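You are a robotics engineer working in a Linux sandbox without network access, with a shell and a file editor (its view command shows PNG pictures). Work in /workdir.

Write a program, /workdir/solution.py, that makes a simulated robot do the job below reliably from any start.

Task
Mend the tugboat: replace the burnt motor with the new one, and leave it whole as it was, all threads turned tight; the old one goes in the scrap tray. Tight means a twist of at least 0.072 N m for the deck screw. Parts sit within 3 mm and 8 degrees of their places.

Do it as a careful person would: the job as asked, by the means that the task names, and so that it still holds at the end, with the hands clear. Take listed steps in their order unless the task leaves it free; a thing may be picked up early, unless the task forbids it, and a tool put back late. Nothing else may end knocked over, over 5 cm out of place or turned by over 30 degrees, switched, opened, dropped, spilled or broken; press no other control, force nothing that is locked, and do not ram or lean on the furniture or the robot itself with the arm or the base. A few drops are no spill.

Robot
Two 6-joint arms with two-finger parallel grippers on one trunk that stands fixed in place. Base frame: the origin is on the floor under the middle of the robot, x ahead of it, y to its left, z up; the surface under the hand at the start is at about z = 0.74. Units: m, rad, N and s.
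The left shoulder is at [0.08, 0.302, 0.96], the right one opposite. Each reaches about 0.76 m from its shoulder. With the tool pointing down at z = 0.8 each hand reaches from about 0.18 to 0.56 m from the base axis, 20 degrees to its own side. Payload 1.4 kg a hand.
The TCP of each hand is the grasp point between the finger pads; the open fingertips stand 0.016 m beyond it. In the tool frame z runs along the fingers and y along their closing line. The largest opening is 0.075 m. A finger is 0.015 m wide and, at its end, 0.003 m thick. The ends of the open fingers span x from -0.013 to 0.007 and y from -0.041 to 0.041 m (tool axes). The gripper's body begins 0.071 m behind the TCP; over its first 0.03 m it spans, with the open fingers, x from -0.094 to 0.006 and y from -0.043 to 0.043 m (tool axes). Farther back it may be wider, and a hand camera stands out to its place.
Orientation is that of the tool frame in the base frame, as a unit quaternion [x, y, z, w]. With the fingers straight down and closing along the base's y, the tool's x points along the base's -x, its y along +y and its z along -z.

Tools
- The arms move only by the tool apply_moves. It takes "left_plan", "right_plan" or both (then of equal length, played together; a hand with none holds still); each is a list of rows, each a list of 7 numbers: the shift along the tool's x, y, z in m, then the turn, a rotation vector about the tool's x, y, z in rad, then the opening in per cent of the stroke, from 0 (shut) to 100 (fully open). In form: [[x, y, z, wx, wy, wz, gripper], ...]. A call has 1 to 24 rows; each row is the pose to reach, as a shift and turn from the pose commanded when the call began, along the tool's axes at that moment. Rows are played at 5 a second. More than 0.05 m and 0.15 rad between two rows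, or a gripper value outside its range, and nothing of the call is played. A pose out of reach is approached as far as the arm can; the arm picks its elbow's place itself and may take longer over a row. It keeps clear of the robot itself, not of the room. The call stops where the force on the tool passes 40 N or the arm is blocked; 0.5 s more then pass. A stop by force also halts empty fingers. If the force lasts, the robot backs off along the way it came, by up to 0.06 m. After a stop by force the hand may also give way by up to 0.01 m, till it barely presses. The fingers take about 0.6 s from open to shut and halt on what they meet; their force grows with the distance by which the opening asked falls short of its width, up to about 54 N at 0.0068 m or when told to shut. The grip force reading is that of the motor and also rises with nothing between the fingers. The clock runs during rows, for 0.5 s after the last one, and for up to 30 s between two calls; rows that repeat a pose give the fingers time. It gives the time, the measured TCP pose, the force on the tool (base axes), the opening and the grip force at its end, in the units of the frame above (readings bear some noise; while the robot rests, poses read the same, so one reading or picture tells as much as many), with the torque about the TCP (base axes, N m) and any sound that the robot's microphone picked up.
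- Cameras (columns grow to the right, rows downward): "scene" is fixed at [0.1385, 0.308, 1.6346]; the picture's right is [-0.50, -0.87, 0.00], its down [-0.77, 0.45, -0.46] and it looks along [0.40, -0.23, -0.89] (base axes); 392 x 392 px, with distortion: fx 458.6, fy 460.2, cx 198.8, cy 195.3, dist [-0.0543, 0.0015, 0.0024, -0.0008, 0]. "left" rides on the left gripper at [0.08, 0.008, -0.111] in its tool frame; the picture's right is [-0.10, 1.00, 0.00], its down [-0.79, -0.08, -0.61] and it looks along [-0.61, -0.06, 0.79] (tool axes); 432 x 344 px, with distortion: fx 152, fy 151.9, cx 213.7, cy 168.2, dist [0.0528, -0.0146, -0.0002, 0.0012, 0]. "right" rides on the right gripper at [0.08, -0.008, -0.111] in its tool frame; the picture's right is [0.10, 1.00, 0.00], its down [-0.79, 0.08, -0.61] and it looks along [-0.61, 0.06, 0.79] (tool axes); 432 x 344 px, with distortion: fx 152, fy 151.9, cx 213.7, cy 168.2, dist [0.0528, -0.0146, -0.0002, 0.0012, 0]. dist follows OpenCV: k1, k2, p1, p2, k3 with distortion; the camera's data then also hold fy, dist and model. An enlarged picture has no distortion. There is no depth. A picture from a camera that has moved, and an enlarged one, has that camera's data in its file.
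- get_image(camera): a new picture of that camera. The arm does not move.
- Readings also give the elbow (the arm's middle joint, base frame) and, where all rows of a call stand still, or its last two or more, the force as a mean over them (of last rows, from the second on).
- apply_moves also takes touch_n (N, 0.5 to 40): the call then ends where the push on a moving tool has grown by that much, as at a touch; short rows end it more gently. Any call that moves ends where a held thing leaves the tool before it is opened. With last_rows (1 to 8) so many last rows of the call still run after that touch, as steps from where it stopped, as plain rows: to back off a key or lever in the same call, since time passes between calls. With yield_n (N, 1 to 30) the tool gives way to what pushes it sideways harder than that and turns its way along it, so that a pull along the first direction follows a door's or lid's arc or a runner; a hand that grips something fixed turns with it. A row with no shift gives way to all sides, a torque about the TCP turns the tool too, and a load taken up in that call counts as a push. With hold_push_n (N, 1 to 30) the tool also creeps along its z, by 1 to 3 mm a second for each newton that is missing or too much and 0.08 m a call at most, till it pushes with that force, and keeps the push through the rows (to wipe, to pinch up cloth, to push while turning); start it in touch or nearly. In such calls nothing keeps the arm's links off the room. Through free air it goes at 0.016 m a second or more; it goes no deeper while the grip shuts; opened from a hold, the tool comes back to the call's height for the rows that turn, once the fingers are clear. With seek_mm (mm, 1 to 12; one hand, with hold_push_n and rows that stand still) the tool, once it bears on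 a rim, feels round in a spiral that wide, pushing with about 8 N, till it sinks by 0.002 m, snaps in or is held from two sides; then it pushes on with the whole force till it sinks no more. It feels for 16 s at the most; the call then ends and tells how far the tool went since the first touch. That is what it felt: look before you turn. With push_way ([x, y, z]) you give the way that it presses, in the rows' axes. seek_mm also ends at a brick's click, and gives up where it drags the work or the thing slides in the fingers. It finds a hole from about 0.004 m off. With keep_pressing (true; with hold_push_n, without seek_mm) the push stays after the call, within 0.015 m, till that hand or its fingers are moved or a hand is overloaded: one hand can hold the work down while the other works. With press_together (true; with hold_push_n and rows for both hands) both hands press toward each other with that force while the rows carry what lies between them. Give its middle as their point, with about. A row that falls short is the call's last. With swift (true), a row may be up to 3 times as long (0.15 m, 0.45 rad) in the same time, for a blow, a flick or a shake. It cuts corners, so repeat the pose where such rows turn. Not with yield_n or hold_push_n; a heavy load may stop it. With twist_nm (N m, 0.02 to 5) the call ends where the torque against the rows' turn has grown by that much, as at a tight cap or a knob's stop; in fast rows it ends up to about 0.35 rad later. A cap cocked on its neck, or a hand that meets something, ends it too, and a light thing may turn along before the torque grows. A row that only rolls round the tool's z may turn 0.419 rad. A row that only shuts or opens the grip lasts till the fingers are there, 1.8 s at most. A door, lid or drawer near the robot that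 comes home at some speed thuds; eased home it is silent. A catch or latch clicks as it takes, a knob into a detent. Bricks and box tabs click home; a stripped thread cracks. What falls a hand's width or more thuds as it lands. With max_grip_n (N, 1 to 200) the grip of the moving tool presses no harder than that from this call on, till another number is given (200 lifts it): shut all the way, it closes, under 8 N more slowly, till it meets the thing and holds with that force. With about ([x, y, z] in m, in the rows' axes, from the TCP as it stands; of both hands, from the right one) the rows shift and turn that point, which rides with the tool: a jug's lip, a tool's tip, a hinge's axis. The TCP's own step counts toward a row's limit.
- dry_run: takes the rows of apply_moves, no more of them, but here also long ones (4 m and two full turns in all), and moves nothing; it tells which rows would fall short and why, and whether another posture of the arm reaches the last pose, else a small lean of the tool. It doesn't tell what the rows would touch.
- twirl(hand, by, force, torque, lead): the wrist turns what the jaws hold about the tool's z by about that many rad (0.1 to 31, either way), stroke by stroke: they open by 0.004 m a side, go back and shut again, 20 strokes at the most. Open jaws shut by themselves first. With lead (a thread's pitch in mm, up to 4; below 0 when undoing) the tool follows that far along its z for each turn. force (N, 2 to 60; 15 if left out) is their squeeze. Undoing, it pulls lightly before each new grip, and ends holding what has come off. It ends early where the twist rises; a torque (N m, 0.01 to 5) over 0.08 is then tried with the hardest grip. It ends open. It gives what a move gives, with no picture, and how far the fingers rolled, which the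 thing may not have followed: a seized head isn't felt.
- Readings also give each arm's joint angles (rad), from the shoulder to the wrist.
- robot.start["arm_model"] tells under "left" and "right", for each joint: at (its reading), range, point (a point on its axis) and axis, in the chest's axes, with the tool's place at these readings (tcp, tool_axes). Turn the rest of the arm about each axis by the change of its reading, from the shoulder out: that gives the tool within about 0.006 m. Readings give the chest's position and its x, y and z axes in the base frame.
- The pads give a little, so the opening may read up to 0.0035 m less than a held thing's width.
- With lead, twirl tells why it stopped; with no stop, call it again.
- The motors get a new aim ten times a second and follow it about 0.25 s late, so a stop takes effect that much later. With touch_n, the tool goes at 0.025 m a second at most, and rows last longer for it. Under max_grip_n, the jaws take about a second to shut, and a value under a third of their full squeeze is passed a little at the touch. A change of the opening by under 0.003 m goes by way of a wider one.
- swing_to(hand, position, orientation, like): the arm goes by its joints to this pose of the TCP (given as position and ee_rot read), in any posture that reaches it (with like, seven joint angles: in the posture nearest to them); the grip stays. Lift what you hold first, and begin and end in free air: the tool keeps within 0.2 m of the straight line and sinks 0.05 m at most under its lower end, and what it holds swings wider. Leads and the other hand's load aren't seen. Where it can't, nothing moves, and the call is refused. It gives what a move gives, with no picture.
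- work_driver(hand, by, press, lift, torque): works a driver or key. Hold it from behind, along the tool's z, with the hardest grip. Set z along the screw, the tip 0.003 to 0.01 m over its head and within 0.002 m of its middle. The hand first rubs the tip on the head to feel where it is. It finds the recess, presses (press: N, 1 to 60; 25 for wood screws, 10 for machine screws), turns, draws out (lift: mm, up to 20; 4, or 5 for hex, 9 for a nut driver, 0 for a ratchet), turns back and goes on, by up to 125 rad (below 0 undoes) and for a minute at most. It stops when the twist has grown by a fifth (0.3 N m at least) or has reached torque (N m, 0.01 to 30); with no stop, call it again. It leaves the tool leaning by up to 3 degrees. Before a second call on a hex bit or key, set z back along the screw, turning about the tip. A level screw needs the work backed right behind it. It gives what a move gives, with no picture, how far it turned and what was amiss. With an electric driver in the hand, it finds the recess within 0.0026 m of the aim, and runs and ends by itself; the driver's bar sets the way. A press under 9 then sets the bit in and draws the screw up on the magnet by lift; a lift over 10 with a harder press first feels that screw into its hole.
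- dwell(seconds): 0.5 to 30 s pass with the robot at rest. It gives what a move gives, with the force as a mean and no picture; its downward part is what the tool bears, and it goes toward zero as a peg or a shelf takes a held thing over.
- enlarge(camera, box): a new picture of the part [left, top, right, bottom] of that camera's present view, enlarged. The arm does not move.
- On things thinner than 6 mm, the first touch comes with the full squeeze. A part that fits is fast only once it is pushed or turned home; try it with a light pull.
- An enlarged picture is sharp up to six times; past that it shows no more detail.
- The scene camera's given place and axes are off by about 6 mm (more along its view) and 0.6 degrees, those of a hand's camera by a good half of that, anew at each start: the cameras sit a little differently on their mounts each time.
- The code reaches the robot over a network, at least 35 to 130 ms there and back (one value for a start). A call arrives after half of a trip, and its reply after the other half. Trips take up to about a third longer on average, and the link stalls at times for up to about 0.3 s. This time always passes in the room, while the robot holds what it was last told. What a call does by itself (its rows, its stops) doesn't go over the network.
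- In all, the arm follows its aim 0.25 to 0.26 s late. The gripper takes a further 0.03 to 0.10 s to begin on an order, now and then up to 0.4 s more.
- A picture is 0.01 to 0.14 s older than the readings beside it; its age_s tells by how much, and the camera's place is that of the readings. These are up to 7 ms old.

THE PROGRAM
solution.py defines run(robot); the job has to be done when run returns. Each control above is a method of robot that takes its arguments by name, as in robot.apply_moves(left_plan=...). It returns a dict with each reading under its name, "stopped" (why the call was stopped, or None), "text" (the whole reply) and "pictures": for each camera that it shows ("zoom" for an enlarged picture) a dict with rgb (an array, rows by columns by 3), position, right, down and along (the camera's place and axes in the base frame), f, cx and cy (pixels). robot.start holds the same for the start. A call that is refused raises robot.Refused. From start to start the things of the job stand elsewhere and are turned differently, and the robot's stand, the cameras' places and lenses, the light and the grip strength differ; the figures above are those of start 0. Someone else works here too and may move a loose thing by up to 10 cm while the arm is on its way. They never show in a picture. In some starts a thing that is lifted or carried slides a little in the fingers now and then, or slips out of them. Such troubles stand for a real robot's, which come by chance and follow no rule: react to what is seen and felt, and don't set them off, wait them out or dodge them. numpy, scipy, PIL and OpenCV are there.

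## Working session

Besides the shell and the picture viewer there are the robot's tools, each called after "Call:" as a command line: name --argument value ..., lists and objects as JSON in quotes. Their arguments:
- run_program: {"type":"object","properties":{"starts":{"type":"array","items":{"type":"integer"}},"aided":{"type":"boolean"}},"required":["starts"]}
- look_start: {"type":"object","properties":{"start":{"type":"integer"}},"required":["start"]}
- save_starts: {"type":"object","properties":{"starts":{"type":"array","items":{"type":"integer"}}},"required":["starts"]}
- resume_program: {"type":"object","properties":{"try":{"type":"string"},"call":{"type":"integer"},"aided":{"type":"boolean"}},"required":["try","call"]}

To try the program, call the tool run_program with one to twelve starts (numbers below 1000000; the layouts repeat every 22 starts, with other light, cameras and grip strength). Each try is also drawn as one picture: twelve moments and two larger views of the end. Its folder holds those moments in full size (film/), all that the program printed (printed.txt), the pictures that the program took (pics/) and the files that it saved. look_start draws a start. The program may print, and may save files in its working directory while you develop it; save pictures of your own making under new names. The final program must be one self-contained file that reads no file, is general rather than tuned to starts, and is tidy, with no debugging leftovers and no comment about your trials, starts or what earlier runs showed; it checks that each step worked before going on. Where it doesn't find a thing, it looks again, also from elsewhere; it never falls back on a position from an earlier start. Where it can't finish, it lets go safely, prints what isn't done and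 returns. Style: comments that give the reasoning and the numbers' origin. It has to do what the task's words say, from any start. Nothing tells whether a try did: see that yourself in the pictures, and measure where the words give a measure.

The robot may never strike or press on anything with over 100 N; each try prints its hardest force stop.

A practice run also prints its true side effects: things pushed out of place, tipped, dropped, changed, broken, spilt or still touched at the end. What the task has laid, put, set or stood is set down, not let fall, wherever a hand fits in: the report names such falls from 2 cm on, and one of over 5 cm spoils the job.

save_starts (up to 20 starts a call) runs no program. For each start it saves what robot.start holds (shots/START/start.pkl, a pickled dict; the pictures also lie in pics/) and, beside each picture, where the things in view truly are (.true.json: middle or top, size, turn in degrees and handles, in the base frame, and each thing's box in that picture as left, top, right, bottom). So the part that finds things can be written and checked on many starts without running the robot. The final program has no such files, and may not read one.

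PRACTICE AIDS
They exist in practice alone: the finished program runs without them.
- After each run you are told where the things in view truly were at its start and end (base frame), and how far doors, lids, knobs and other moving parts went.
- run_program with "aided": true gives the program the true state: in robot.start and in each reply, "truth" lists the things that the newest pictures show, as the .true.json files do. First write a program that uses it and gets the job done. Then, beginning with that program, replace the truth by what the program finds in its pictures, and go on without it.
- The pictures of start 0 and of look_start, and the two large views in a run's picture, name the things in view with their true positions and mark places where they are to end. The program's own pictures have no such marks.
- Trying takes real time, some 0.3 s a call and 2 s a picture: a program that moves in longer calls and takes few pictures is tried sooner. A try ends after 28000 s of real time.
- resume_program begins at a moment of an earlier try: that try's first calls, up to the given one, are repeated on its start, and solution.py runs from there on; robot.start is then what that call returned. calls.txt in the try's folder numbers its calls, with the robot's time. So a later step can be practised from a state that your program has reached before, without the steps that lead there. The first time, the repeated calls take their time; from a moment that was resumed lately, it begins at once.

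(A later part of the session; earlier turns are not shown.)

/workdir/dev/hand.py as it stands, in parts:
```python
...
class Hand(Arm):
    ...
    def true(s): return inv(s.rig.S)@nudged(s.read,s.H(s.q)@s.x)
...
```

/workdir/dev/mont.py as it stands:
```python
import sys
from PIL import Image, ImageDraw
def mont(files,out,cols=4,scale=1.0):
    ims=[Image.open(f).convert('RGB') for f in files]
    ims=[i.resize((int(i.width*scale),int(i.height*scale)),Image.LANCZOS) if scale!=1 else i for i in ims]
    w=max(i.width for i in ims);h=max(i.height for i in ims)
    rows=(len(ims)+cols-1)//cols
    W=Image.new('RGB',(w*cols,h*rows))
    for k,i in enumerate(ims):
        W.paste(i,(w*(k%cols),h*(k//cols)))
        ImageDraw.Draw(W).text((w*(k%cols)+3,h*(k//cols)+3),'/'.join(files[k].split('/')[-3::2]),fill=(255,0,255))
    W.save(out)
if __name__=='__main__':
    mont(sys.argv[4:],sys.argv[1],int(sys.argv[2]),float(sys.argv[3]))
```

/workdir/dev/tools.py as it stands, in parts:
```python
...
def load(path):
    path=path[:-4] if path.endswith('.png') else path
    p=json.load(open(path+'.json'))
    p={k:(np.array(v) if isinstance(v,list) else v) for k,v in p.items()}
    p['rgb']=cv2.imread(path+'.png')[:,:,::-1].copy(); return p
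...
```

```bash
cd /workdir && ls dev runs && cat dev/lib.py dev/hand.py
```

```text
dev:
__pycache__
a.png
fin.pkl
hand.py
lib.py
m0.png
m1.png
models.py
mont.py
reach.py
shape.py
t.py
tools.py
vis.py

runs:
003_start6
004_start6
005_start0
006_start6
007_start0
007_start15
007_start8
008_start0
009_start0
010_start0
import numpy as np, cv2
from scipy.spatial.transform import Rotation as Rot
np.set_printoptions(precision=4, suppress=True, linewidth=160)
def pose(p=(0,0,0),R=None):
    T=np.eye(4); T[:3,3]=p
    if R is not None: T[:3,:3]=R
    return T
def rot(v): return cv2.Rodrigues(np.asarray(v,float))[0]
def rotvec(R): return Rot.from_matrix(R[:3,:3]).as_rotvec()
def inv(T):
    return pose(-T[:3,:3].T@T[:3,3],T[:3,:3].T)
def tf(T,p): return np.asarray(p,float)@T[:3,:3].T+T[:3,3]
DOWN=np.diag([-1.,1.,-1.])
def down(yaw=0,pitch=0,roll=0):
    """tool pointing down, turned by yaw about base z; pitch>0 swings the fingers away from the camera side"""
    return rot([0,0,np.radians(yaw)])@DOWN@rot([0,-np.radians(pitch),0])@rot([np.radians(roll),0,0])
def shifted(T,d): 
    S=T.copy(); S[:3,3]+=d; return S
class Kin:
    def __init__(s,m,chest=(0,0,0.96)):
        k=[0,1,3,4,5,6]
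        s.at=np.array(m['at'])[k]; s.lim=np.array(m['range'])[k]
        s.pt=np.array(m['point'])[k]+chest; a=np.array(m['axis'])[k]; s.ax=a/np.linalg.norm(a,axis=1)[:,None]
        s.T0=pose(np.array(m['tcp'])+chest,Rot.from_matrix(np.array(m['tool_axes']).T).as_matrix())
    def fk(s,q,jac=False):
        T=np.eye(4); P=[];A=[]
        for i in range(6):
            P.append(tf(T,s.pt[i]));A.append(T[:3,:3]@s.ax[i])
            R=rot(s.ax[i]*(q[i]-s.at[i])); T=T@pose(s.pt[i]-R@s.pt[i],R)
        T=T@s.T0
        if not jac: return T
        P=np.array(P);A=np.array(A)
        return T,np.vstack([np.cross(A,T[:3,3]-P).T,A.T]),P
    def ik(s,T,q=None):
        q=np.array(s.at if q is None else q,float)
        for _ in range(60):
            F,J,_P=s.fk(q,True)
            e=np.r_[T[:3,3]-F[:3,3],rotvec(T[:3,:3]@F[:3,:3].T)]
            if np.abs(e).max()<1e-4: return q
            W=np.array([1,1,1,.2,.2,.2]); Jw=J*W[:,None]
            d=np.linalg.solve(Jw.T@Jw+2e-5*np.eye(6),Jw.T@(e*W)); q=q+d*min(1,0.4/np.abs(d).max())
            q[2]=max(q[2],0.28)
        return None
    def margin(s,T,q=None):
        q=s.ik(T,q)
        if q is None: return -9,None
        lim=s.lim.copy(); lim[2,0]=0.35
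        return min((q-lim[:,0]).min(),(lim[:,1]-q).min()),q
class Arm:
    def __init__(s,rig,name):
        s.rig=rig;s.name=name;s.cmd=s.read.copy();s.grip=100. if s.gap>0.07 else 0.
        m=rig.robot.start.get('arm_model')
        if m: s.kin=Kin(m[name])
    @property
    def read(s):
        r=s.rig.last; return pose(r[s.name+'_position'],Rot.from_quat(r[s.name+'_ee_rot']).as_matrix())
    @property
    def gap(s): return s.rig.last[s.name+'_finger_gap']
    @property
    def force(s): return np.array(s.rig.last[s.name+'_force'])
    @property
    def q(s): return np.array(s.rig.last[s.name+'_joint angles'])[[0,1,3,4,5,6]]
    def play(s,poses,grips=None,**kw):
        r=None
        for i in range(0,len(poses),24):
            part=poses[i:i+24]; g=[s.grip]*len(part) if grips is None else grips[i:i+24]
            rows=[]
            for T,gg in zip(part,g):
                D=inv(s.cmd)@T; rows.append([*map(float,D[:3,3]),*map(float,rotvec(D)),float(gg)])
            r=s.rig.call('apply_moves',**{s.name+'_plan':rows},**kw); s.grip=g[-1]
            if r['stopped'] or 'out of reach' in r['text']:
                print('  STOP',r['stopped'],[l for l in r['text'].split('\n') if 'reach' in l]); s.cmd=s.read; return r
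            s.cmd=part[-1].copy()
        return r
    def line(s,A,B,step=0.03,turn=0.12):
        d=B[:3,3]-A[:3,3]; w=rotvec(A[:3,:3].T@B[:3,:3])
        n=int(max(1,np.ceil(np.linalg.norm(d)/step),np.ceil(np.linalg.norm(w)/turn)))
        return [pose(A[:3,3]+d*k/n,A[:3,:3]@rot(w*k/n)) for k in range(1,n+1)]
    def move(s,T,step=0.03,turn=0.12,hold=0,grip=None,**kw):
        if grip is not None: s.grip=grip
        return s.play(s.line(s.cmd,T,step,turn)+[T]*hold,**kw)
    def settle(s,T=None,tol=0.001):
        T=s.cmd.copy() if T is None else T
        s.rig.call('dwell',seconds=0.8)
        return inv(T)@s.read
    def jaws(s,g,rows=3,**kw):
        s.grip=g; return s.play([s.cmd]*rows,**kw)
    def show(s,tag=''):
        r=s.rig.last; D=s.read
        print(f"{tag:10s} #{s.rig.n} t={r['clock']} {s.name} p={D[:3,3]} err={1000*(D[:3,3]-s.cmd[:3,3]).round(4)} w={np.degrees(rotvec(D[:3,:3]@s.cmd[:3,:3].T)).round(1)} F={r[s.name+'_force']} M={r[s.name+'_torque']} gap={s.gap} ff={r[s.name+'_finger_force']}",extra(r))
STD=('clock','left_p','left_e','left_f','left_t','left_j','right_p','right_e','right_f','right_t','right_j','chest','left joints','right joints','left_mean','right_mean')
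def extra(r): return [l for l in r['text'].split('\n') if not l.startswith(STD)]
class Rig:
    def __init__(s,robot):
        s.robot=robot;s.last=robot.start;s.n=0;s.truth={}
        s.note(robot.start)
        s.L=Arm(s,'left');s.R=Arm(s,'right')
    def note(s,r):
        for t in r.get('truth') or []:
            if 'centre' in t: s.truth.setdefault(t['name'],[]); s.truth[t['name']]=t
    def call(s,f,**kw):
        r=getattr(s.robot,f)(**kw); s.n+=1
        if 'left_position' in r: s.last=r
        s.note(r)
        return r
    def pic(s,cam): 
        r=s.call('get_image',camera=cam); s.lastpic=r; return r['pictures'][cam]
    def zoom(s,cam,box): 
        r=s.call('enlarge',camera=cam,box=[float(b) for b in box]); s.lastpic=r; return r['pictures']['zoom']
    def tell(s,*names):
        for t in s.lastpic.get('truth') or []:
            if 'centre' in t and (not names or any(n in t['name'] for n in names)): print('   ',t['name'],t['centre'],t['size'],t['yaw'],t['tilt'],t['foot_top_z'])
def project(pic,P):
    d=np.atleast_2d(P)-pic['position']; z=d@pic['along']
    return np.c_[pic['cx']+pic['f']*(d@pic['right'])/z,pic['cy']+pic['f']*(d@pic['down'])/z]
def zoom_at(rig,cam,P,half):
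    """enlarge round a base point; half in metres"""
    st=rig.robot.start['pictures'].get(cam) if rig.robot.start.get('pictures') else None
    if cam=='scene': pic=st
    else:
        a=rig.L if cam=='left' else rig.R; s=1 if cam=='left' else -1
        T=a.read
        pic=dict(position=tf(T,[0.08,0.008*s,-0.111]),right=T[:3,:3]@[-0.1*s,1,0],down=T[:3,:3]@[-0.79,-0.08*s,-0.61],along=T[:3,:3]@[-0.61,-0.06*s,0.79],f=152,cx=214,cy=168)
    u,v=project(pic,P)[0]; h=pic['f']*half/((np.array(P)-pic['position'])@pic['along'])
    k=1 if cam=='scene' else 344/432
    W,H=(392,392) if cam=='scene' else (432,344)
    u=np.clip(u,h,W-h);v=np.clip(v,h*k,H-h*k)
    return rig.zoom(cam,[u-h,v-h*k,u+h,v+h*k])
from lib import *
from vis import *
from models import *
def campose(p):
    M=np.c_[p['right'],p['down'],p['along']]; U,_,Vt=np.linalg.svd(M); return pose(p['position'],U@Vt)
def gap6(A,B):
    """from pose A to pose B: shift and turn in world axes"""
    return np.r_[B[:3,3]-A[:3,3],rotvec(B[:3,:3]@A[:3,:3].T)]
def nudged(T,e): return pose(T[:3,3]+e[:3],rot(e[3:])@T[:3,:3])
def fmt(e): return f"({e[0]*1e3:.1f} {e[1]*1e3:.1f} {e[2]*1e3:.1f} | {np.degrees(e[3]):.1f} {np.degrees(e[4]):.1f} {np.degrees(e[5]):.1f})"
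def mm(*p): return np.array(p,float)*MM
def tip_pose(p,R,pt=(0,0,15.5)):
    """tool pose that puts the tool point pt (mm) at p (mm)"""
    return pose((np.array(p,float)-R@np.array(pt,float))*MM,R)
class Hand(Arm):
    def __init__(s,rig,name):
        super().__init__(rig,name)
        s.x=np.zeros(12); s.P=np.diag(np.r_[[.008,.008,.003],[.002,.002,.012],[.012,.012,.015,.025,.025,.03]]**2); s.qlast=s.q
        p=rig.robot.start['pictures'].get(name)
        if p: s.eye=inv(s.read)@campose(p); s.lens=p
    def H(s,q):
        T,J,_=s.kin.fk(q,True); r=T[:3,3]-s.rig.S[:3,3]
        B=np.eye(6); B[:3,3:]=np.cross(np.eye(3),r).T
        return np.c_[B,J]
    @property
    def true(s): return inv(s.rig.S)@nudged(s.read,s.H(s.q)@s.x)
    def to_read(s,T):
        T=s.rig.S@T; A=T;q=s.q
        for _ in range(2):
            qq=s.kin.ik(A,q); q=q if qq is None else qq
            A=nudged(T,-s.H(q)@s.x)
        return A
    def reach(s,T): return s.kin.margin(s.to_read(T),s.q)[0]
    def learn(s,T,sd):
        q=s.q; s.P[6:,6:]+=np.diag(np.array([.003,.002,.002,.003,.003,.004])**2+(0.01*(q-s.qlast))**2); s.qlast=q
        H=s.H(q); y=gap6(s.rig.S@s.true,s.rig.S@T)
        K=s.P@H.T@np.linalg.inv(H@s.P@H.T+np.diag(sd**2))
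        s.x+=K@y; s.P-=K@H@s.P
        return y
    def calibrate(s):
        V=[]
        for g in (33,100):
            s.jaws(g,rows=5); gap=(s.gap/MM+0.75*g)/2
            p=s.rig.zoom(s.name,[144,128,284,240]); V.append((View(p,s.eye),Body(fingers(gap),np.eye(4),[0]*6)))
        C0=s.eye.copy()
        coarse(V[0][0],[V[0][1]],16,0,0); C=V[0][0].C; t=mm(0,0,10)
        C=pose(t+C0[:3,:3]@C[:3,:3].T@(C[:3,3]-t),C0[:3,:3])
        from scipy.optimize import least_squares
        x=gap6(C0,C)
        for span in (8,4,3):
            M=[]
            for v,b in V:
                v.C=nudged(C0,x); e,P,u,n,d,w=matches(v,b,span); M.append((v,P[w>0],(u+n*d[:,None])[w>0],n[w>0]))
            def res(x):
                out=[x/[.002,.002,.002,.004,.004,.004]]
                for v,P,goal,n in M: v.C=nudged(C0,x); out.append(((goal-v.px(P))*n).sum(1))
                return np.concatenate(out)
            r=least_squares(res,x,loss='cauchy',f_scale=0.6,x_scale=1e-3); x=r.x
        s.eye=nudged(C0,x); print(s.name,'eye',fmt(x),len(r.fun),np.median(np.abs(r.fun)).round(2))
    def shot(s,P,margin=6,least=36):
        """enlarged picture that holds the world points P"""
        C=s.true@s.eye; c=tf(inv(C),np.atleast_2d(P)); c=c[c[:,2]>0.03]; L=s.lens
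        u=np.clip([L['cx'],L['cy']]+L['f']*c[:,:2]/c[:,2:],0,[432,344]); lo,hi=u.min(0)-margin,u.max(0)+margin
        h=np.array([432,344.]); h=h*min(0.5,max(((hi-lo)/2/h).max(),least/432)); m=np.clip((lo+hi)/2,h,[432,344]-h)
        return View(s.rig.zoom(s.name,[*(m-h),*(m+h)]),C)
    def look(s,bodies=None,wide=False,P=None,quiet=False):
        g=s.rig
        if P is None: P=[[x*.042,y*.116,.008] for x in (-1,1) for y in (-1,1)]+[[0,-.089,.056],[0,.089,.056]]
        v=s.shot(P,14 if wide else 5); C=v.C.copy()
        bs=[Body(stand,np.eye(4),[0]*6)]+(g.bodies() if bodies is None else bodies)
        if wide: coarse(v,bs,min(45,v.f*0.13))
        else: coarse(v,bs,10,0,0)
        fit(v,bs,[.01,.01,.01,.05,.05,.05],pivot=s.true[:3,3],C0=C)
        y=s.learn(v.C@inv(s.eye),np.hypot(v.sd,[1e-4]*3+[1e-3]*3))
        if not quiet: print(f'  look #{g.n}',s.name,[f'{b.good.sum()}/{b.seen}' for b in bs],'innov',fmt(y),*[fmt(gap6(np.eye(4),b.T)) for b in bs[1:]])
        v.bodies=bs; g.views.append(v)
        return v
    def goto(s,T,**kw): return s.move(s.to_read(T),**kw)
    def fine(s,T,tol=0.0004,tries=6,verbose=False,axes=(1,1,1,1,1,1)):
        for k in range(tries):
            e=gap6(s.true,T)*axes
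            if verbose: print('   fine',fmt(e))
            if np.abs(e[:3]).max()<tol and np.abs(e[3:]).max()<0.012: break
            R=s.rig.S[:3,:3]
            s.play([nudged(s.cmd,np.r_[R@e[:3],R@e[3:]])]*3)
        return gap6(s.true,T)
class World(Rig):
    def __init__(s,robot,S=None):
        s.robot=robot;s.last=robot.start;s.n=0;s.truth={};s.views=[]
        s.note(robot.start)
        s.S=S if S is not None else pose(np.r_[s.truth['tugboat hull']['centre'][:2],0.74])
        s.L=Hand(s,'left');s.R=Hand(s,'right')
        s.hull=np.eye(4); s.model=boat
    def bodies(s): return [Body(s.model,s.hull,[.001,.001,.0002,.002,.002,.015])]
    def dump(s,name='state.pkl'):
        import pickle
        pickle.dump(dict(S=s.S,n=s.n,hull=s.hull,truth=s.truth,start=s.start0 if hasattr(s,'start0') else s.robot.start,**{a.name:{k:v for k,v in a.__dict__.items() if k!='rig'} for a in (s.L,s.R)}),open(name,'wb'))
        print('DUMP',name,'at call',s.n)
    def saveviews(s):
        import pickle
        pickle.dump([(v.pic,v.C,[b.T for b in getattr(v,'bodies',[])]) for v in s.views],open('views.pkl','wb'))
        for k,v in enumerate(s.views): cv2.imwrite(f'v{k:03d}.png',draw(v,getattr(v,'bodies',[]),1.5)[:,:,::-1])
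def resume(robot,path):
    import pickle
    d=pickle.load(open(path,'rb')); g=World.__new__(World); g.robot=robot; g.last=robot.start
    g.S=d['S'];g.n=d['n'];g.hull=d['hull'];g.truth=d['truth'];g.views=[];g.start0=d['start'];g.model=boat
    robot.start.setdefault('pictures',{}).update(d['start']['pictures'])
    for n,k in (('left','L'),('right','R')):
        a=Hand.__new__(Hand);a.__dict__.update(d[n]);a.rig=g;setattr(g,k,a)
    if 'left_position' not in robot.start: g.call('dwell',seconds=0.5)
    return g
def leaning(az,lean,roll=0):
    """fingers point toward azimuth az, leaning from the vertical by lean; roll 0 has the camera underneath"""
    return down(az,lean)@rot([0,0,np.radians(roll)])
```

```bash
cd /workdir && cat dev/vis.py dev/models.py dev/tools.py solution.py
```

```text
import numpy as np, cv2
from lib import pose,rot,rotvec,inv,tf
MM=0.001
class Edges:
    """points on edges of a part: p place, t direction along, o direction from the 'inside' colour to the other, w colour weights"""
    def __init__(s,p,t,o,w,tag=0):
        s.p=np.asarray(p,float).reshape(-1,3); n=len(s.p)
        s.t,s.o,s.w=(np.broadcast_to(np.asarray(a,float),(n,3)).copy() for a in (t,o,w))
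        s.tag=np.broadcast_to(tag,(n,)).copy()
    def __add__(s,e): return Edges(*(np.concatenate([getattr(s,k),getattr(e,k)]) for k in ('p','t','o','w','tag')))
    def __getitem__(s,k): return Edges(s.p[k],s.t[k],s.o[k],s.w[k],s.tag[k])
def segment(a,b,o,w,step=3.,tag=0,trim=0.):
    a,b=np.array(a,float),np.array(b,float); L=np.linalg.norm(b-a); t=(b-a)/L
    n=max(2,int(round((L-2*trim)/step)))
    return Edges((a+np.outer(trim+(np.arange(n)+.5)/n*(L-2*trim),t))*MM,t,o,w,tag)
def ring(c,r,w,n=24,tag=0):
    a=(np.arange(n)+.5)*2*np.pi/n; o=np.c_[np.cos(a),np.sin(a),0*a]
    return Edges((np.array(c)+r*o)*MM,np.c_[-o[:,1],o[:,0],0*a],o,w,tag)
class Body:
    def __init__(s,model,T,sigma): s.model=model;s.T=T.copy();s.T0=T.copy();s.sigma=np.array(sigma,float)
class View:
    def __init__(s,pic,C):
        s.pic=pic;s.C=C.copy();s.f=pic['f'];s.c=np.array([pic['cx'],pic['cy']])
        s.rgb=pic['rgb'];s.im=cv2.GaussianBlur(pic['rgb'].astype('f4'),(0,0),0.8); s.hide=None
    def px(s,P):
        c=tf(inv(s.C),P); return s.c+s.f*c[...,:2]/np.maximum(c[...,2:],1e-3)
    def ray(s,uv):
        d=np.concatenate([(np.asarray(uv,float)-s.c)/s.f,np.ones(np.shape(uv)[:-1]+(1,))],-1); return d@s.C[:3,:3].T
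    def on_plane(s,uv,z):
        d=s.ray(uv); return s.C[:3,3]+d*((z-s.C[2,3])/d[...,2:])
def responses(v,body,span):
    e=body.model(tf(inv(body.T),v.C[:3,3])/MM)
    P=tf(body.T,e.p); R=body.T[:3,:3]
    u=v.px(P); t=v.px(P+1e-4*e.t@R.T)-u; o=v.px(P+1e-4*e.o@R.T)-u
    t/=np.linalg.norm(t,axis=1)[:,None]+1e-12
    n=np.c_[-t[:,1],t[:,0]]; n*=np.where((n*o).sum(1)<0,-1,1)[:,None]
    h,w=v.im.shape[:2]
    ok=(u>2).all(1)&(u<[w-3,h-3]).all(1)&(tf(inv(v.C),P)[:,2]>0.02)
    if v.hide is not None:
        k=np.clip(np.round(u).astype(int),0,[w-1,h-1]); ok&=~v.hide[k[:,1],k[:,0]]
    e,P,u,n,t=e[ok],P[ok],u[ok],n[ok],t[ok]
    if not len(P): return e,P,u,n,np.zeros((0,2*span+1))
    s=np.arange(-span-2,span+3)
    prof=0
    for a in (-1.,0.,1.):
        g=(u+a*t)[:,None]+s[None,:,None]*n[:,None]
        prof=prof+cv2.remap(v.im,g[...,0].astype('f4'),g[...,1].astype('f4'),cv2.INTER_LINEAR,borderMode=cv2.BORDER_REPLICATE)/3
    f=(prof*e.w[:,None]).sum(2)
    r=(f[:,:-4]+f[:,1:-3]*2-f[:,3:-1]*2-f[:,4:])/3
    return e,P,u,n,r/(np.percentile(prof.max(2),75,axis=1)[:,None]*0.5+60)
def matches(v,body,span,floor=0.05):
    e,P,u,n,r=responses(v,body,span+1)
    s=np.arange(-span,span+1); m=r[:,1:-1]
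    peak=(m>=r[:,:-2])&(m>r[:,2:])&(m>floor)
    sc=np.where(peak,np.sqrt(np.abs(m))*np.exp(-0.5*(s/(0.8*span))**2),0)
    k=sc.argmax(1) if len(P) else np.zeros(0,int); i=np.arange(len(P))
    a,b,c=r[i,k],r[i,k+1],r[i,k+2]
    d=s[k]+np.clip(0.5*(a-c)/np.minimum(a-2*b+c,-1e-9),-.5,.5)
    return e,P,u,n,d,np.where(sc[i,k]>0,np.clip(b/0.15,0,1),0)
def skew_rows(G,P): return np.c_[G,np.cross(P,G)]
def step_pose(T,x): return T@pose(x[:3],rot(x[3:]))
def delta(T0,T):
    D=inv(T0)@T; return np.r_[D[:3,3],rotvec(D)]
def fit(v,bodies,cam_sigma,spans=(8,5,3,2,2),pivot=None,C0=None):
    """Gauss-Newton on edge distances; the camera's prior is about the point `pivot` (world)."""
    C0=v.C.copy() if C0 is None else C0
    K=inv(v.C)@pose(v.C[:3,3] if pivot is None else pivot)   # camera -> pivot frame (world axes)
    cam_sigma=np.array(cam_sigma,float)
    for span in spans:
        M=[matches(v,b,span) for b in bodies]
        goal=[m[2]+m[3]*m[4][:,None] for m in M]
        for it in range(4):
            N=6*(len(bodies)+1); F=v.C@K
            sig=np.maximum(np.concatenate([cam_sigma]+[b.sigma for b in bodies]),1e-7)
            x0=np.concatenate([delta(C0@K,F)]+[delta(b.T0,b.T) for b in bodies])
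            H=np.diag(1/sig**2); g=-x0/sig**2
            for j,(b,(e,_,_,n,_,wt)) in enumerate(zip(bodies,M)):
                P=tf(b.T,e.p); c=tf(inv(v.C),P); z=c[:,2]
                res=((goal[j]-v.px(P))*n).sum(1)
                G=(v.f/z)[:,None]*np.c_[n,-(n*c[:,:2]).sum(1)/z]@v.C[:3,:3].T
                J=np.zeros((len(P),N))
                J[:,:6]=-skew_rows(G@F[:3,:3],tf(inv(F),P)); J[:,6*j+6:6*j+12]=skew_rows(G@b.T[:3,:3],e.p)
                k=max(1.2,span*(1.0,0.7,0.5,0.4)[it])
                w=wt*np.clip(1-(res/k)**2,0,1)**2/1.0**2
                H+=J.T@(J*w[:,None]); g+=J.T@(w*res)
                b.seen=len(P); b.good=(wt>0)&(np.abs(res)<1.2); b.res=res; b.e=e; b.goal=goal[j]; b.n=n; b.wt=wt
            x=np.linalg.solve(H*np.outer(sig,sig),g*sig)*sig
            v.C=step_pose(F,x[:6])@inv(K)
            for j,b in enumerate(bodies): b.T=step_pose(b.T,x[6*j+6:6*j+12])
    sd=np.sqrt(np.diag(np.linalg.inv(H*np.outer(sig,sig))))*sig
    v.sd=sd[:6]
    for j,b in enumerate(bodies): b.sd=sd[6*j+6:6*j+12]
def coarse(v,bodies,reach,turn=6,zoom=0.06):
    """turn and shift the camera so that most edges fall on colour steps; reach in px"""
    span=int(reach*1.5+10)
    Q=[responses(v,b,span) for b in bodies]
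    u,n,r=(np.concatenate([q[k] for q in Q]) for k in (2,3,4)); P=np.concatenate([q[1] for q in Q])
    if len(u)<5: return 0
    r=cv2.GaussianBlur(cv2.dilate(np.clip(r,0,0.2).astype('f4'),np.ones((1,3),'u1')),(7,1),1.5)
    st=max(2,reach/12); a=np.arange(-reach,reach+.1,st); S=np.stack(np.meshgrid(a,a),-1).reshape(-1,2)
    d0=S@n.T; mid=u.mean(0); q=u-mid; i=np.arange(len(u)); best=(-1,)
    for th in np.radians(np.linspace(-turn,turn,7 if turn else 1)):
        for sc in np.linspace(-zoom,zoom,5 if zoom else 1):
            m=sc*q+th*np.c_[-q[:,1],q[:,0]]
            k=np.clip(np.round(d0+(m*n).sum(1)).astype(int)+span,0,2*span)
            tot=r[i,k].mean(1); j=tot.argmax()
            if tot[j]>best[0]: best=(tot[j],u+m+S[j],sc)
    def unit(x): return x/np.linalg.norm(x,axis=-1,keepdims=True)
    c=P.mean(0); v.C[:3,3]=c+(v.C[:3,3]-c)/(1+best[2])
    from scipy.spatial.transform import Rotation as Rot
    Rr=Rot.align_vectors(unit(P-v.C[:3,3]),unit(v.ray(best[1])))[0].as_matrix()
    v.C[:3,:3]=Rr@v.C[:3,:3]
    return best[0]
def draw(v,bodies,s=2):
    im=cv2.resize(v.rgb,None,fx=s,fy=s,interpolation=cv2.INTER_CUBIC)
    for b in bodies:
        if hasattr(b,'e'): e,good=b.e,b.good
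        else: e=b.model(tf(inv(b.T),v.C[:3,3])/MM); good=np.zeros(len(e.p),bool)
        for u,g in zip(v.px(tf(b.T,e.p)),good):
            if np.abs(u).max()<5000: cv2.circle(im,tuple(int(round(16*((x+.5)*s-.5))) for x in u),14,(0,255,255) if g else (255,0,0),-1,cv2.LINE_AA,4)
    return im
from vis import *
from scipy.interpolate import PchipInterpolator
RED_STEP=(1,-0.3,0)
WHITE=(0,0,1)
PAR=dict(PX=42.,PY=116.,PZ=8.,RIMZ=56.,RW=1.2,HY=-22.,HZ=84.,HW=20.,HL=27.,FY=22.,FZ=86.,FR=10.,
  **{f'b{i}':v for i,v in enumerate([9.07,13.63,19.12,23.96,26.73,27.91,28.81,29.11,29.05,28.45,27.55,25.97,23.46,17.81,11.56,5.07])})
RIMY=np.array([88,86.5,84.5,80.5,75.5,70.5,65.5,55,30,0,-30,-40,-48,-55,-65.5,-75.5,-84.5,-88.])
def stand(eye):
    p=PAR; E=[]
    for ax,s in ((0,1),(0,-1),(1,1),(1,-1)):
        h=np.array([p['PX'],p['PY']]); o=np.zeros(3);o[ax]=s
        a=o*h[ax];b=a.copy();a[1-ax]=-h[1-ax];b[1-ax]=h[1-ax]
        up=np.array([0,0,p['PZ']])
        E.append(segment(a+up,b+up,o,RED_STEP,step=115/29 if ax==0 else 83/28,trim=2))
    return sum(E[1:],E[0])
def outline(n=80):
    hb=np.r_[0,[PAR[f'b{i}'] for i in range(16)],0]
    pts=np.c_[np.r_[hb,-hb[-2:0:-1]],np.r_[RIMY,RIMY[-2:0:-1]]]
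    from scipy.interpolate import CubicSpline
    ref=np.r_[0,8.3,13.3,18.9,23.8,26.6,27.9,28.7,29,29,28.4,27.6,26.0,23.5,17.6,11.3,4.9,0]
    rp=np.c_[np.r_[ref,-ref[-2:0:-1]],pts[:,1]]
    s=np.r_[0,np.cumsum(np.linalg.norm(np.diff(np.r_[rp,rp[:1]],axis=0),axis=1))]
    c=CubicSpline(s,np.r_[pts,pts[:1]],bc_type='periodic'); k=(np.arange(n)+.5)/n*s[-1]
    t=c(k,1);t/=np.linalg.norm(t,axis=1)[:,None]
    return c(k),t,np.c_[-t[:,1],t[:,0]]
def rim(eye):
    c,t,o=outline(); z=np.full((len(c),1),PAR['RIMZ']);O=np.c_[o,0*z];T=np.c_[t,0*z]
    return Edges(np.c_[c+o*PAR['RW'],z]*MM,T,O,WHITE,1)+Edges(np.c_[c-o*PAR['RW'],z]*MM,T,-O,WHITE,2)
def roof(eye,y=None):
    p=PAR;E=[];y=p['HY'] if y is None else y
    for ax,s in ((0,1),(0,-1),(1,1),(1,-1)):
        h=np.array([p['HW'],p['HL']]); o=np.zeros(3);o[ax]=s
        a=o*h[ax];b=a.copy();a[1-ax]=-h[1-ax];b[1-ax]=h[1-ax]
        side=(eye-[0,y,0])[ax]*s>h[ax]
        up=np.array([0,y,p['HZ']-(p.get('HT',2.) if side else 0)])
        E.append(segment(a+up,b+up,o,(-1,-0.3,0.8),step=3.1,trim=1.5,tag=3))
    return sum(E[1:],E[0])
PAR["HT"]=0.6
def funnel(eye):
    e=ring((0,PAR['FY'],PAR['FZ']),PAR['FR'],(-1,0,0),32,tag=4)
    return e[e.o@(eye-[0,PAR['FY'],0])<0]
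def boat(eye): return rim(eye)+roof(eye)+funnel(eye)
DARK=(-0.4,-0.6,-0.2)
PAR.update(ox0=6.,oa0=2.8,oz0=15.5,ox1=6.,oa1=7.62,oz1=-11.34,ox2=6.,oa2=12.84,oz2=-24.,ix0=-6.4,ia0=0.,iz0=15.5,ix1=-26.9,ia1=0.5,iz1=-9.)
def fingers(gap):
    def model(eye):
        p=PAR;E=[]
        for s in (1,-1):
            def pt(k,i): return np.array([p[f'{k}x{i}'],s*(gap/2+p[f'{k}a{i}']),p[f'{k}z{i}']])
            def seg(a,b,o,n,t0,t1,tag):
                k=np.linspace(t0,t1,n)[:,None]; return Edges((a+k*(b-a))*MM,(b-a)/np.linalg.norm(b-a),o,DARK,tag)
            E+= [seg(pt('o',0),pt('o',1),(0,s,0),14,0.1,0.9,0),seg(pt('o',1),pt('o',2),(0,s,0),14,0.1,1,1)]
            tip=pt('o',0)*[1,0,1]+[0,s*gap/2,0]
            E.append(seg(tip,pt('o',0),(0,0,1),4,0.3,0.6,2))
            if gap>20:
                E+=[seg(tip,pt('i',0),(0,-s,0),8,0.25,0.85,3),seg(pt('i',0),pt('i',1),(0,-s,0),14,0.15,1,4)]
        return sum(E[1:],E[0])
    return model
def deck(eye): return rim(eye)+funnel(eye)
import json,sys,glob,pickle
sys.path.insert(0,'/workdir/dev')
import numpy as np, cv2
np.set_printoptions(precision=4, suppress=True, linewidth=160)
def load(path):
    path=path[:-4] if path.endswith('.png') else path
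    p=json.load(open(path+'.json'))
    p={k:(np.array(v) if isinstance(v,list) else v) for k,v in p.items()}
    p['rgb']=cv2.imread(path+'.png')[:,:,::-1].copy(); return p
def campose(p):
    M=np.c_[p['right'],p['down'],p['along']]; U,_,Vt=np.linalg.svd(M)
    T=np.eye(4);T[:3,:3]=U@Vt;T[:3,3]=p['position'];return T
def rect(p,C,origin,z,xr,yr,s=6,grid=10,gamma=1.0):
    """top view: picture right = -y, picture up = +x; C camera pose; xr,yr in mm"""
    ys=np.arange(yr[1],yr[0],-1/s); xs=np.arange(xr[1],xr[0],-1/s)
    Y,X=np.meshgrid(ys,xs); P=np.stack([X,Y,np.full_like(X,z)],-1)/1000+origin
    c=(P-C[:3,3])@C[:3,:3]
    im=cv2.remap(p['rgb'],(p['cx']+p['f']*c[...,0]/c[...,2]).astype('f4'),(p['cy']+p['f']*c[...,1]/c[...,2]).astype('f4'),cv2.INTER_CUBIC)
    im=(255*(im/255.)**gamma).astype(np.uint8)
    if grid:
      for x in np.arange(np.ceil(xr[0]/grid)*grid,xr[1],grid):
        cv2.putText(im,f'{x:.0f}',(0,int((xr[1]-x)*s)+3),0,0.35,(255,0,255))
        for y in np.arange(np.ceil(yr[0]/grid)*grid,yr[1],grid):
            cv2.drawMarker(im,(int(round((yr[1]-y)*s)),int(round((xr[1]-x)*s))),(255,0,255),cv2.MARKER_CROSS,5)
      for y in np.arange(np.ceil(yr[0]/grid)*grid,yr[1],grid):
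        cv2.putText(im,f'{y:.0f}',(int((yr[1]-y)*s)-8,10),0,0.35,(255,0,255))
    return im
def save(im,name='a'): cv2.imwrite(f'/workdir/dev/{name}.png',np.ascontiguousarray(im[:,:,::-1]))
def tile(ims,cols):
    h=max(i.shape[0] for i in ims);w=max(i.shape[1] for i in ims);rows=(len(ims)+cols-1)//cols
    W=np.zeros((h*rows,w*cols,3),np.uint8)
    for k,i in enumerate(ims): W[h*(k//cols):h*(k//cols)+i.shape[0],w*(k%cols):w*(k%cols)+i.shape[1]]=i
    return W
import sys; sys.path.insert(0,'/workdir/dev')
from hand import *
import pickle
def run(robot):
    g=World(robot); L,R=g.L,g.R
    T=g.S@tip_pose((0,0,130),down(60,-10))
    L.move(T,hold=5)
    q0=L.kin.ik(T,L.q); log=[]
    seq=list(range(0,13,2))+list(range(10,-13,-2))+list(range(-10,7,2))
    sg=np.array([1,1,-1,1,1,1])
    for d in seq:
        L.play([L.kin.fk(q0+sg*d*1e-3)]*3); print(d,((L.q-q0)*sg*1000).round(0),(gap6(L.cmd,L.read)[:3]*1000).round(1))
    rng=np.random.default_rng(0)
    for amp,per in ((0,1),(0.01,1),(0.02,1),(0.01,2),(0.015,3)):
        out=[]
        for k in range(4):
            q=q0+rng.normal(0,0.03,6); n=12
            P=L.line(L.cmd,L.kin.fk(q))+[L.kin.fk(q+sg*amp*(1-i/n)*(-1)**(i//per)) for i in range(n)]+[L.kin.fk(q)]*3
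            L.play(P); print(amp,per,((L.q-q)*1000).round(0),(gap6(L.cmd,L.read)[:3]*1000).round(1))
```

View /workdir/start0/pics/000_scene.png

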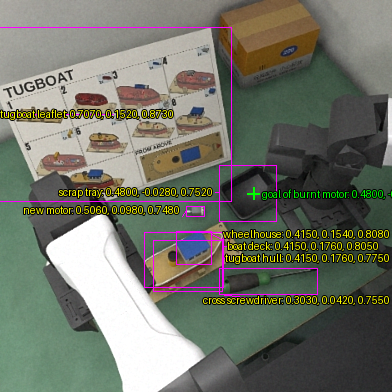

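```bash
cd /workdir && ls runs/009_start0 runs/009_start0/pics | head -80; cat runs/009_start0/calls.txt | cut -c1-150 | tail -50; cat runs/009_start0/printed.txt | tail -40; python3 -c "
import json
for t in json.load(open('shots/0/pics/000_scene.true.json')): print(t)
" 2>&1 | cut -c1-400
```

```text
runs/009_start0:
calls.txt
film
film.png
pics
printed.txt
s.pkl
solution.py
v000.png
v001.png
v002.png
v003.png
v004.png
v005.png
views.pkl

runs/009_start0/pics:
073_zoom.json
073_zoom.png
077_zoom.json
077_zoom.png
078_zoom.json
078_zoom.png
079_zoom.json
079_zoom.png
084_zoom.json
084_zoom.png
089_left.json
089_left.png
091_zoom.json
091_zoom.png
092_zoom.json
092_zoom.png
095_zoom.json
095_zoom.png
096_zoom.json
096_zoom.png
098_zoom.json
098_zoom.png
099_zoom.json
099_zoom.png
102_zoom.json
102_zoom.png
103_zoom.json
103_zoom.png
37 43.4 s apply_moves
38 44.5 s apply_moves
39 45.8 s apply_moves
40 47.0 s apply_moves
41 49.2 s apply_moves
42 50.4 s apply_moves
43 51.6 s apply_moves
44 52.8 s apply_moves
45 54.0 s apply_moves
46 55.2 s apply_moves
47 55.3 s enlarge
48 57.8 s apply_moves
49 57.8 s enlarge
50 59.9 s apply_moves
51 60.0 s enlarge
52 62.1 s apply_moves
53 62.2 s enlarge
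54 64.2 s apply_moves
55 64.3 s enlarge
56 66.5 s apply_moves
57 66.6 s enlarge
58 68.7 s apply_moves
59 68.7 s enlarge
60 68.9 s enlarge
61 69.0 s enlarge
62 71.8 s apply_moves
63 74.2 s apply_moves
64 74.3 s enlarge
65 74.6 s enlarge
66 74.7 s enlarge
67 77.5 s apply_moves
68 79.7 s apply_moves
69 81.5 s apply_moves
70 81.6 s enlarge
71 83.2 s apply_moves
72 84.6 s apply_moves
73 85.8 s apply_moves
74 85.9 s get_image
75 90.1 s apply_moves
76 90.2 s enlarge
77 90.5 s enlarge
78 92.3 s apply_moves
79 92.3 s enlarge
80 92.5 s enlarge
81 96.8 s apply_moves
82 96.9 s enlarge
83 97.1 s enlarge
84 102.5 s apply_moves
85 102.6 s enlarge
86 102.8 s enlarge
           #63 t=74.2 right p=[0.4061 0.1073 0.801 ] err=[  1.1   0.  -11.2] w=[-2.5  1.  -2. ] F=[4.1, 6.9, -2.8] M=[0.09, -0.05, -0.13] gap=0.0 ff=0.1 []
  look #64 right ['98/168', '106/176'] innov (-3.4 3.0 -1.1 | -0.5 1.4 -0.3) (-0.7 0.7 0.0 | 0.0 -0.0 -0.7)
  look #70 left ['52/52', '0/0'] innov (2.6 1.9 0.8 | -0.6 -0.5 0.7) (0.0 0.0 0.0 | 0.0 0.0 0.0)
  STOP stopped in row 5 (left hand): the force on the tool changed by as much as was asked; the commanded pose now lies on the row's line, as far along as the tool got []
touch      #71 t=83.2 left p=[0.4159 0.3669 0.7793] err=[0. 0. 0.] w=[0. 0. 0.] F=[-2.5, -0.9, -1.8] M=[-0.02, -0.05, 0.02] gap=0.0389 ff=21.0 ["stopped in row 5 (left hand): the force on the tool changed by as much as was asked; the commanded pose now lies on the row's line, as far along as the tool got"]
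(1.9 -0.2 24.1 | -0.1 0.3 1.0)
    wheelhouse [0.42, 0.361, 0.756] [0.054, 0.04, 0.033] -89.0 0 [0.74, 0.773]
  look #76 left ['149/168', '176/176'] innov (0.2 -0.0 -2.1 | -0.6 0.0 -0.2) (-0.3 -0.7 0.0 | -0.0 -0.0 -0.3)
  look #79 left ['126/168', '158/176'] innov (2.2 2.2 -0.8 | -0.1 -0.3 0.2) (-0.3 -0.6 -0.0 | -0.0 0.0 -0.3)
  look #82 left ['160/168', '171/176'] innov (-2.9 -2.5 0.2 | -0.3 0.5 -0.3) (0.0 -0.7 0.1 | -0.0 -0.0 -0.3)
  STOP None ['left hand out of reach, approached as far as the arm can: row 24 (row 24: the arm would meet the other arm; short by 0.004 m and 0.122 rad)']
  look #85 left ['95/118', '140/140'] innov (1.0 1.7 -0.7 | 0.2 -0.3 0.2) (0.2 -0.2 0.0 | 0.0 0.0 -0.8)
    tugboat hull [0.415, 0.175, 0.775] [0.178, 0.06, 0.055] -91.0 0 [0.748, 0.803]
    new motor [0.506, 0.098, 0.748] [0.037, 0.02, 0.015] 62.0 0 [0.74, 0.755]
    boat deck [0.415, 0.175, 0.805] [0.178, 0.06, 0.042] -91.0 0 [0.784, 0.826]
    deck screw [0.425, 0.245, 0.789] [0.009, 0.009, 0.011] -91.0 0 [0.784, 0.795]
    deck screw [0.409, 0.14, 0.789] [0.009, 0.009, 0.011] -91.0 0 [0.784, 0.795]
    wheelhouse [0.42, 0.361, 0.756] [0.054, 0.04, 0.033] -89.0 0 [0.74, 0.773]
    cross screwdriver [0.303, 0.042, 0.755] [0.204, 0.034, 0.031] -109.0 0 [0.74, 0.771]
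    scrap tray [0.48, -0.028, 0.752] [0.12, 0.1, 0.025] -88.0 0 [0.74, 0.765]
    tugboat leaflet [0.707, 0.152, 0.873] [0.42, 0.193, 0.265] -99.0 0 [0.74, 1.005]
    screw tray [0.525, 0.38, 0.746] [0.09, 0.07, 0.012] -90.0 0 [0.74, 0.752]
DUMP s.pkl at call 86
time_s
things
```

```bash
cd /workdir && python3 dev/mont.py dev/m0.png 3 1.3 runs/009_start0/pics/{091,092,096,099,102,103}_zoom.png; python3 -c "
import json
d=json.load(open('shots/0/pics/000_scene.true.json'))
for t in d['things']: print(t)
" 2>&1 | cut -c1-500
```

```text
{'name': 'tugboat hull', 'centre': [0.415, 0.176, 0.775], 'size': [0.178, 0.06, 0.055], 'yaw': -90.0, 'tilt': 0, 'foot_top_z': [0.748, 0.803], 'box': [153, 240, 222, 291]}
{'name': 'new motor', 'centre': [0.506, 0.098, 0.748], 'size': [0.037, 0.02, 0.015], 'yaw': 62.0, 'tilt': 0, 'foot_top_z': [0.74, 0.755], 'box': [186, 206, 204, 216]}
{'name': 'boat deck', 'centre': [0.415, 0.176, 0.805], 'size': [0.178, 0.06, 0.042], 'yaw': -90.0, 'tilt': 0, 'foot_top_z': [0.784, 0.826], 'box': [144, 232, 223, 287]}
{'name': 'wheelhouse', 'centre': [0.415, 0.154, 0.808], 'size': [0.054, 0.04, 0.033], 'yaw': -90.0, 'tilt': 0, 'foot_top_z': [0.791, 0.824], 'box': [176, 231, 211, 264]}
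{'name': 'scrap tray', 'top': [0.48, -0.028, 0.744], 'size': [0.096, 0.076], 'yaw': -88.0}
{'name': 'cross screwdriver', 'centre': [0.303, 0.042, 0.755], 'size': [0.204, 0.034, 0.031], 'yaw': -109.0, 'tilt': 0, 'foot_top_z': [0.74, 0.771], 'handles': [[0.321, 0.095, 0.755]], 'box': [219, 268, 317, 294]}
{'name': 'screw tray', 'centre': [0.525, 0.38, 0.746], 'size': [0.09, 0.07, 0.012], 'yaw': -90.0, 'tilt': 0, 'foot_top_z': [0.74, 0.752]}
{'name': 'scrap tray', 'centre': [0.48, -0.028, 0.752], 'size': [0.12, 0.1, 0.025], 'yaw': -88.0, 'tilt': 0, 'foot_top_z': [0.74, 0.765], 'box': [219, 165, 276, 221]}
{'name': 'tugboat leaflet', 'centre': [0.707, 0.152, 0.873], 'size': [0.42, 0.193, 0.265], 'yaw': -99.0, 'tilt': 0, 'foot_top_z': [0.74, 1.005], 'box': [-4, 27, 231, 201]}
```

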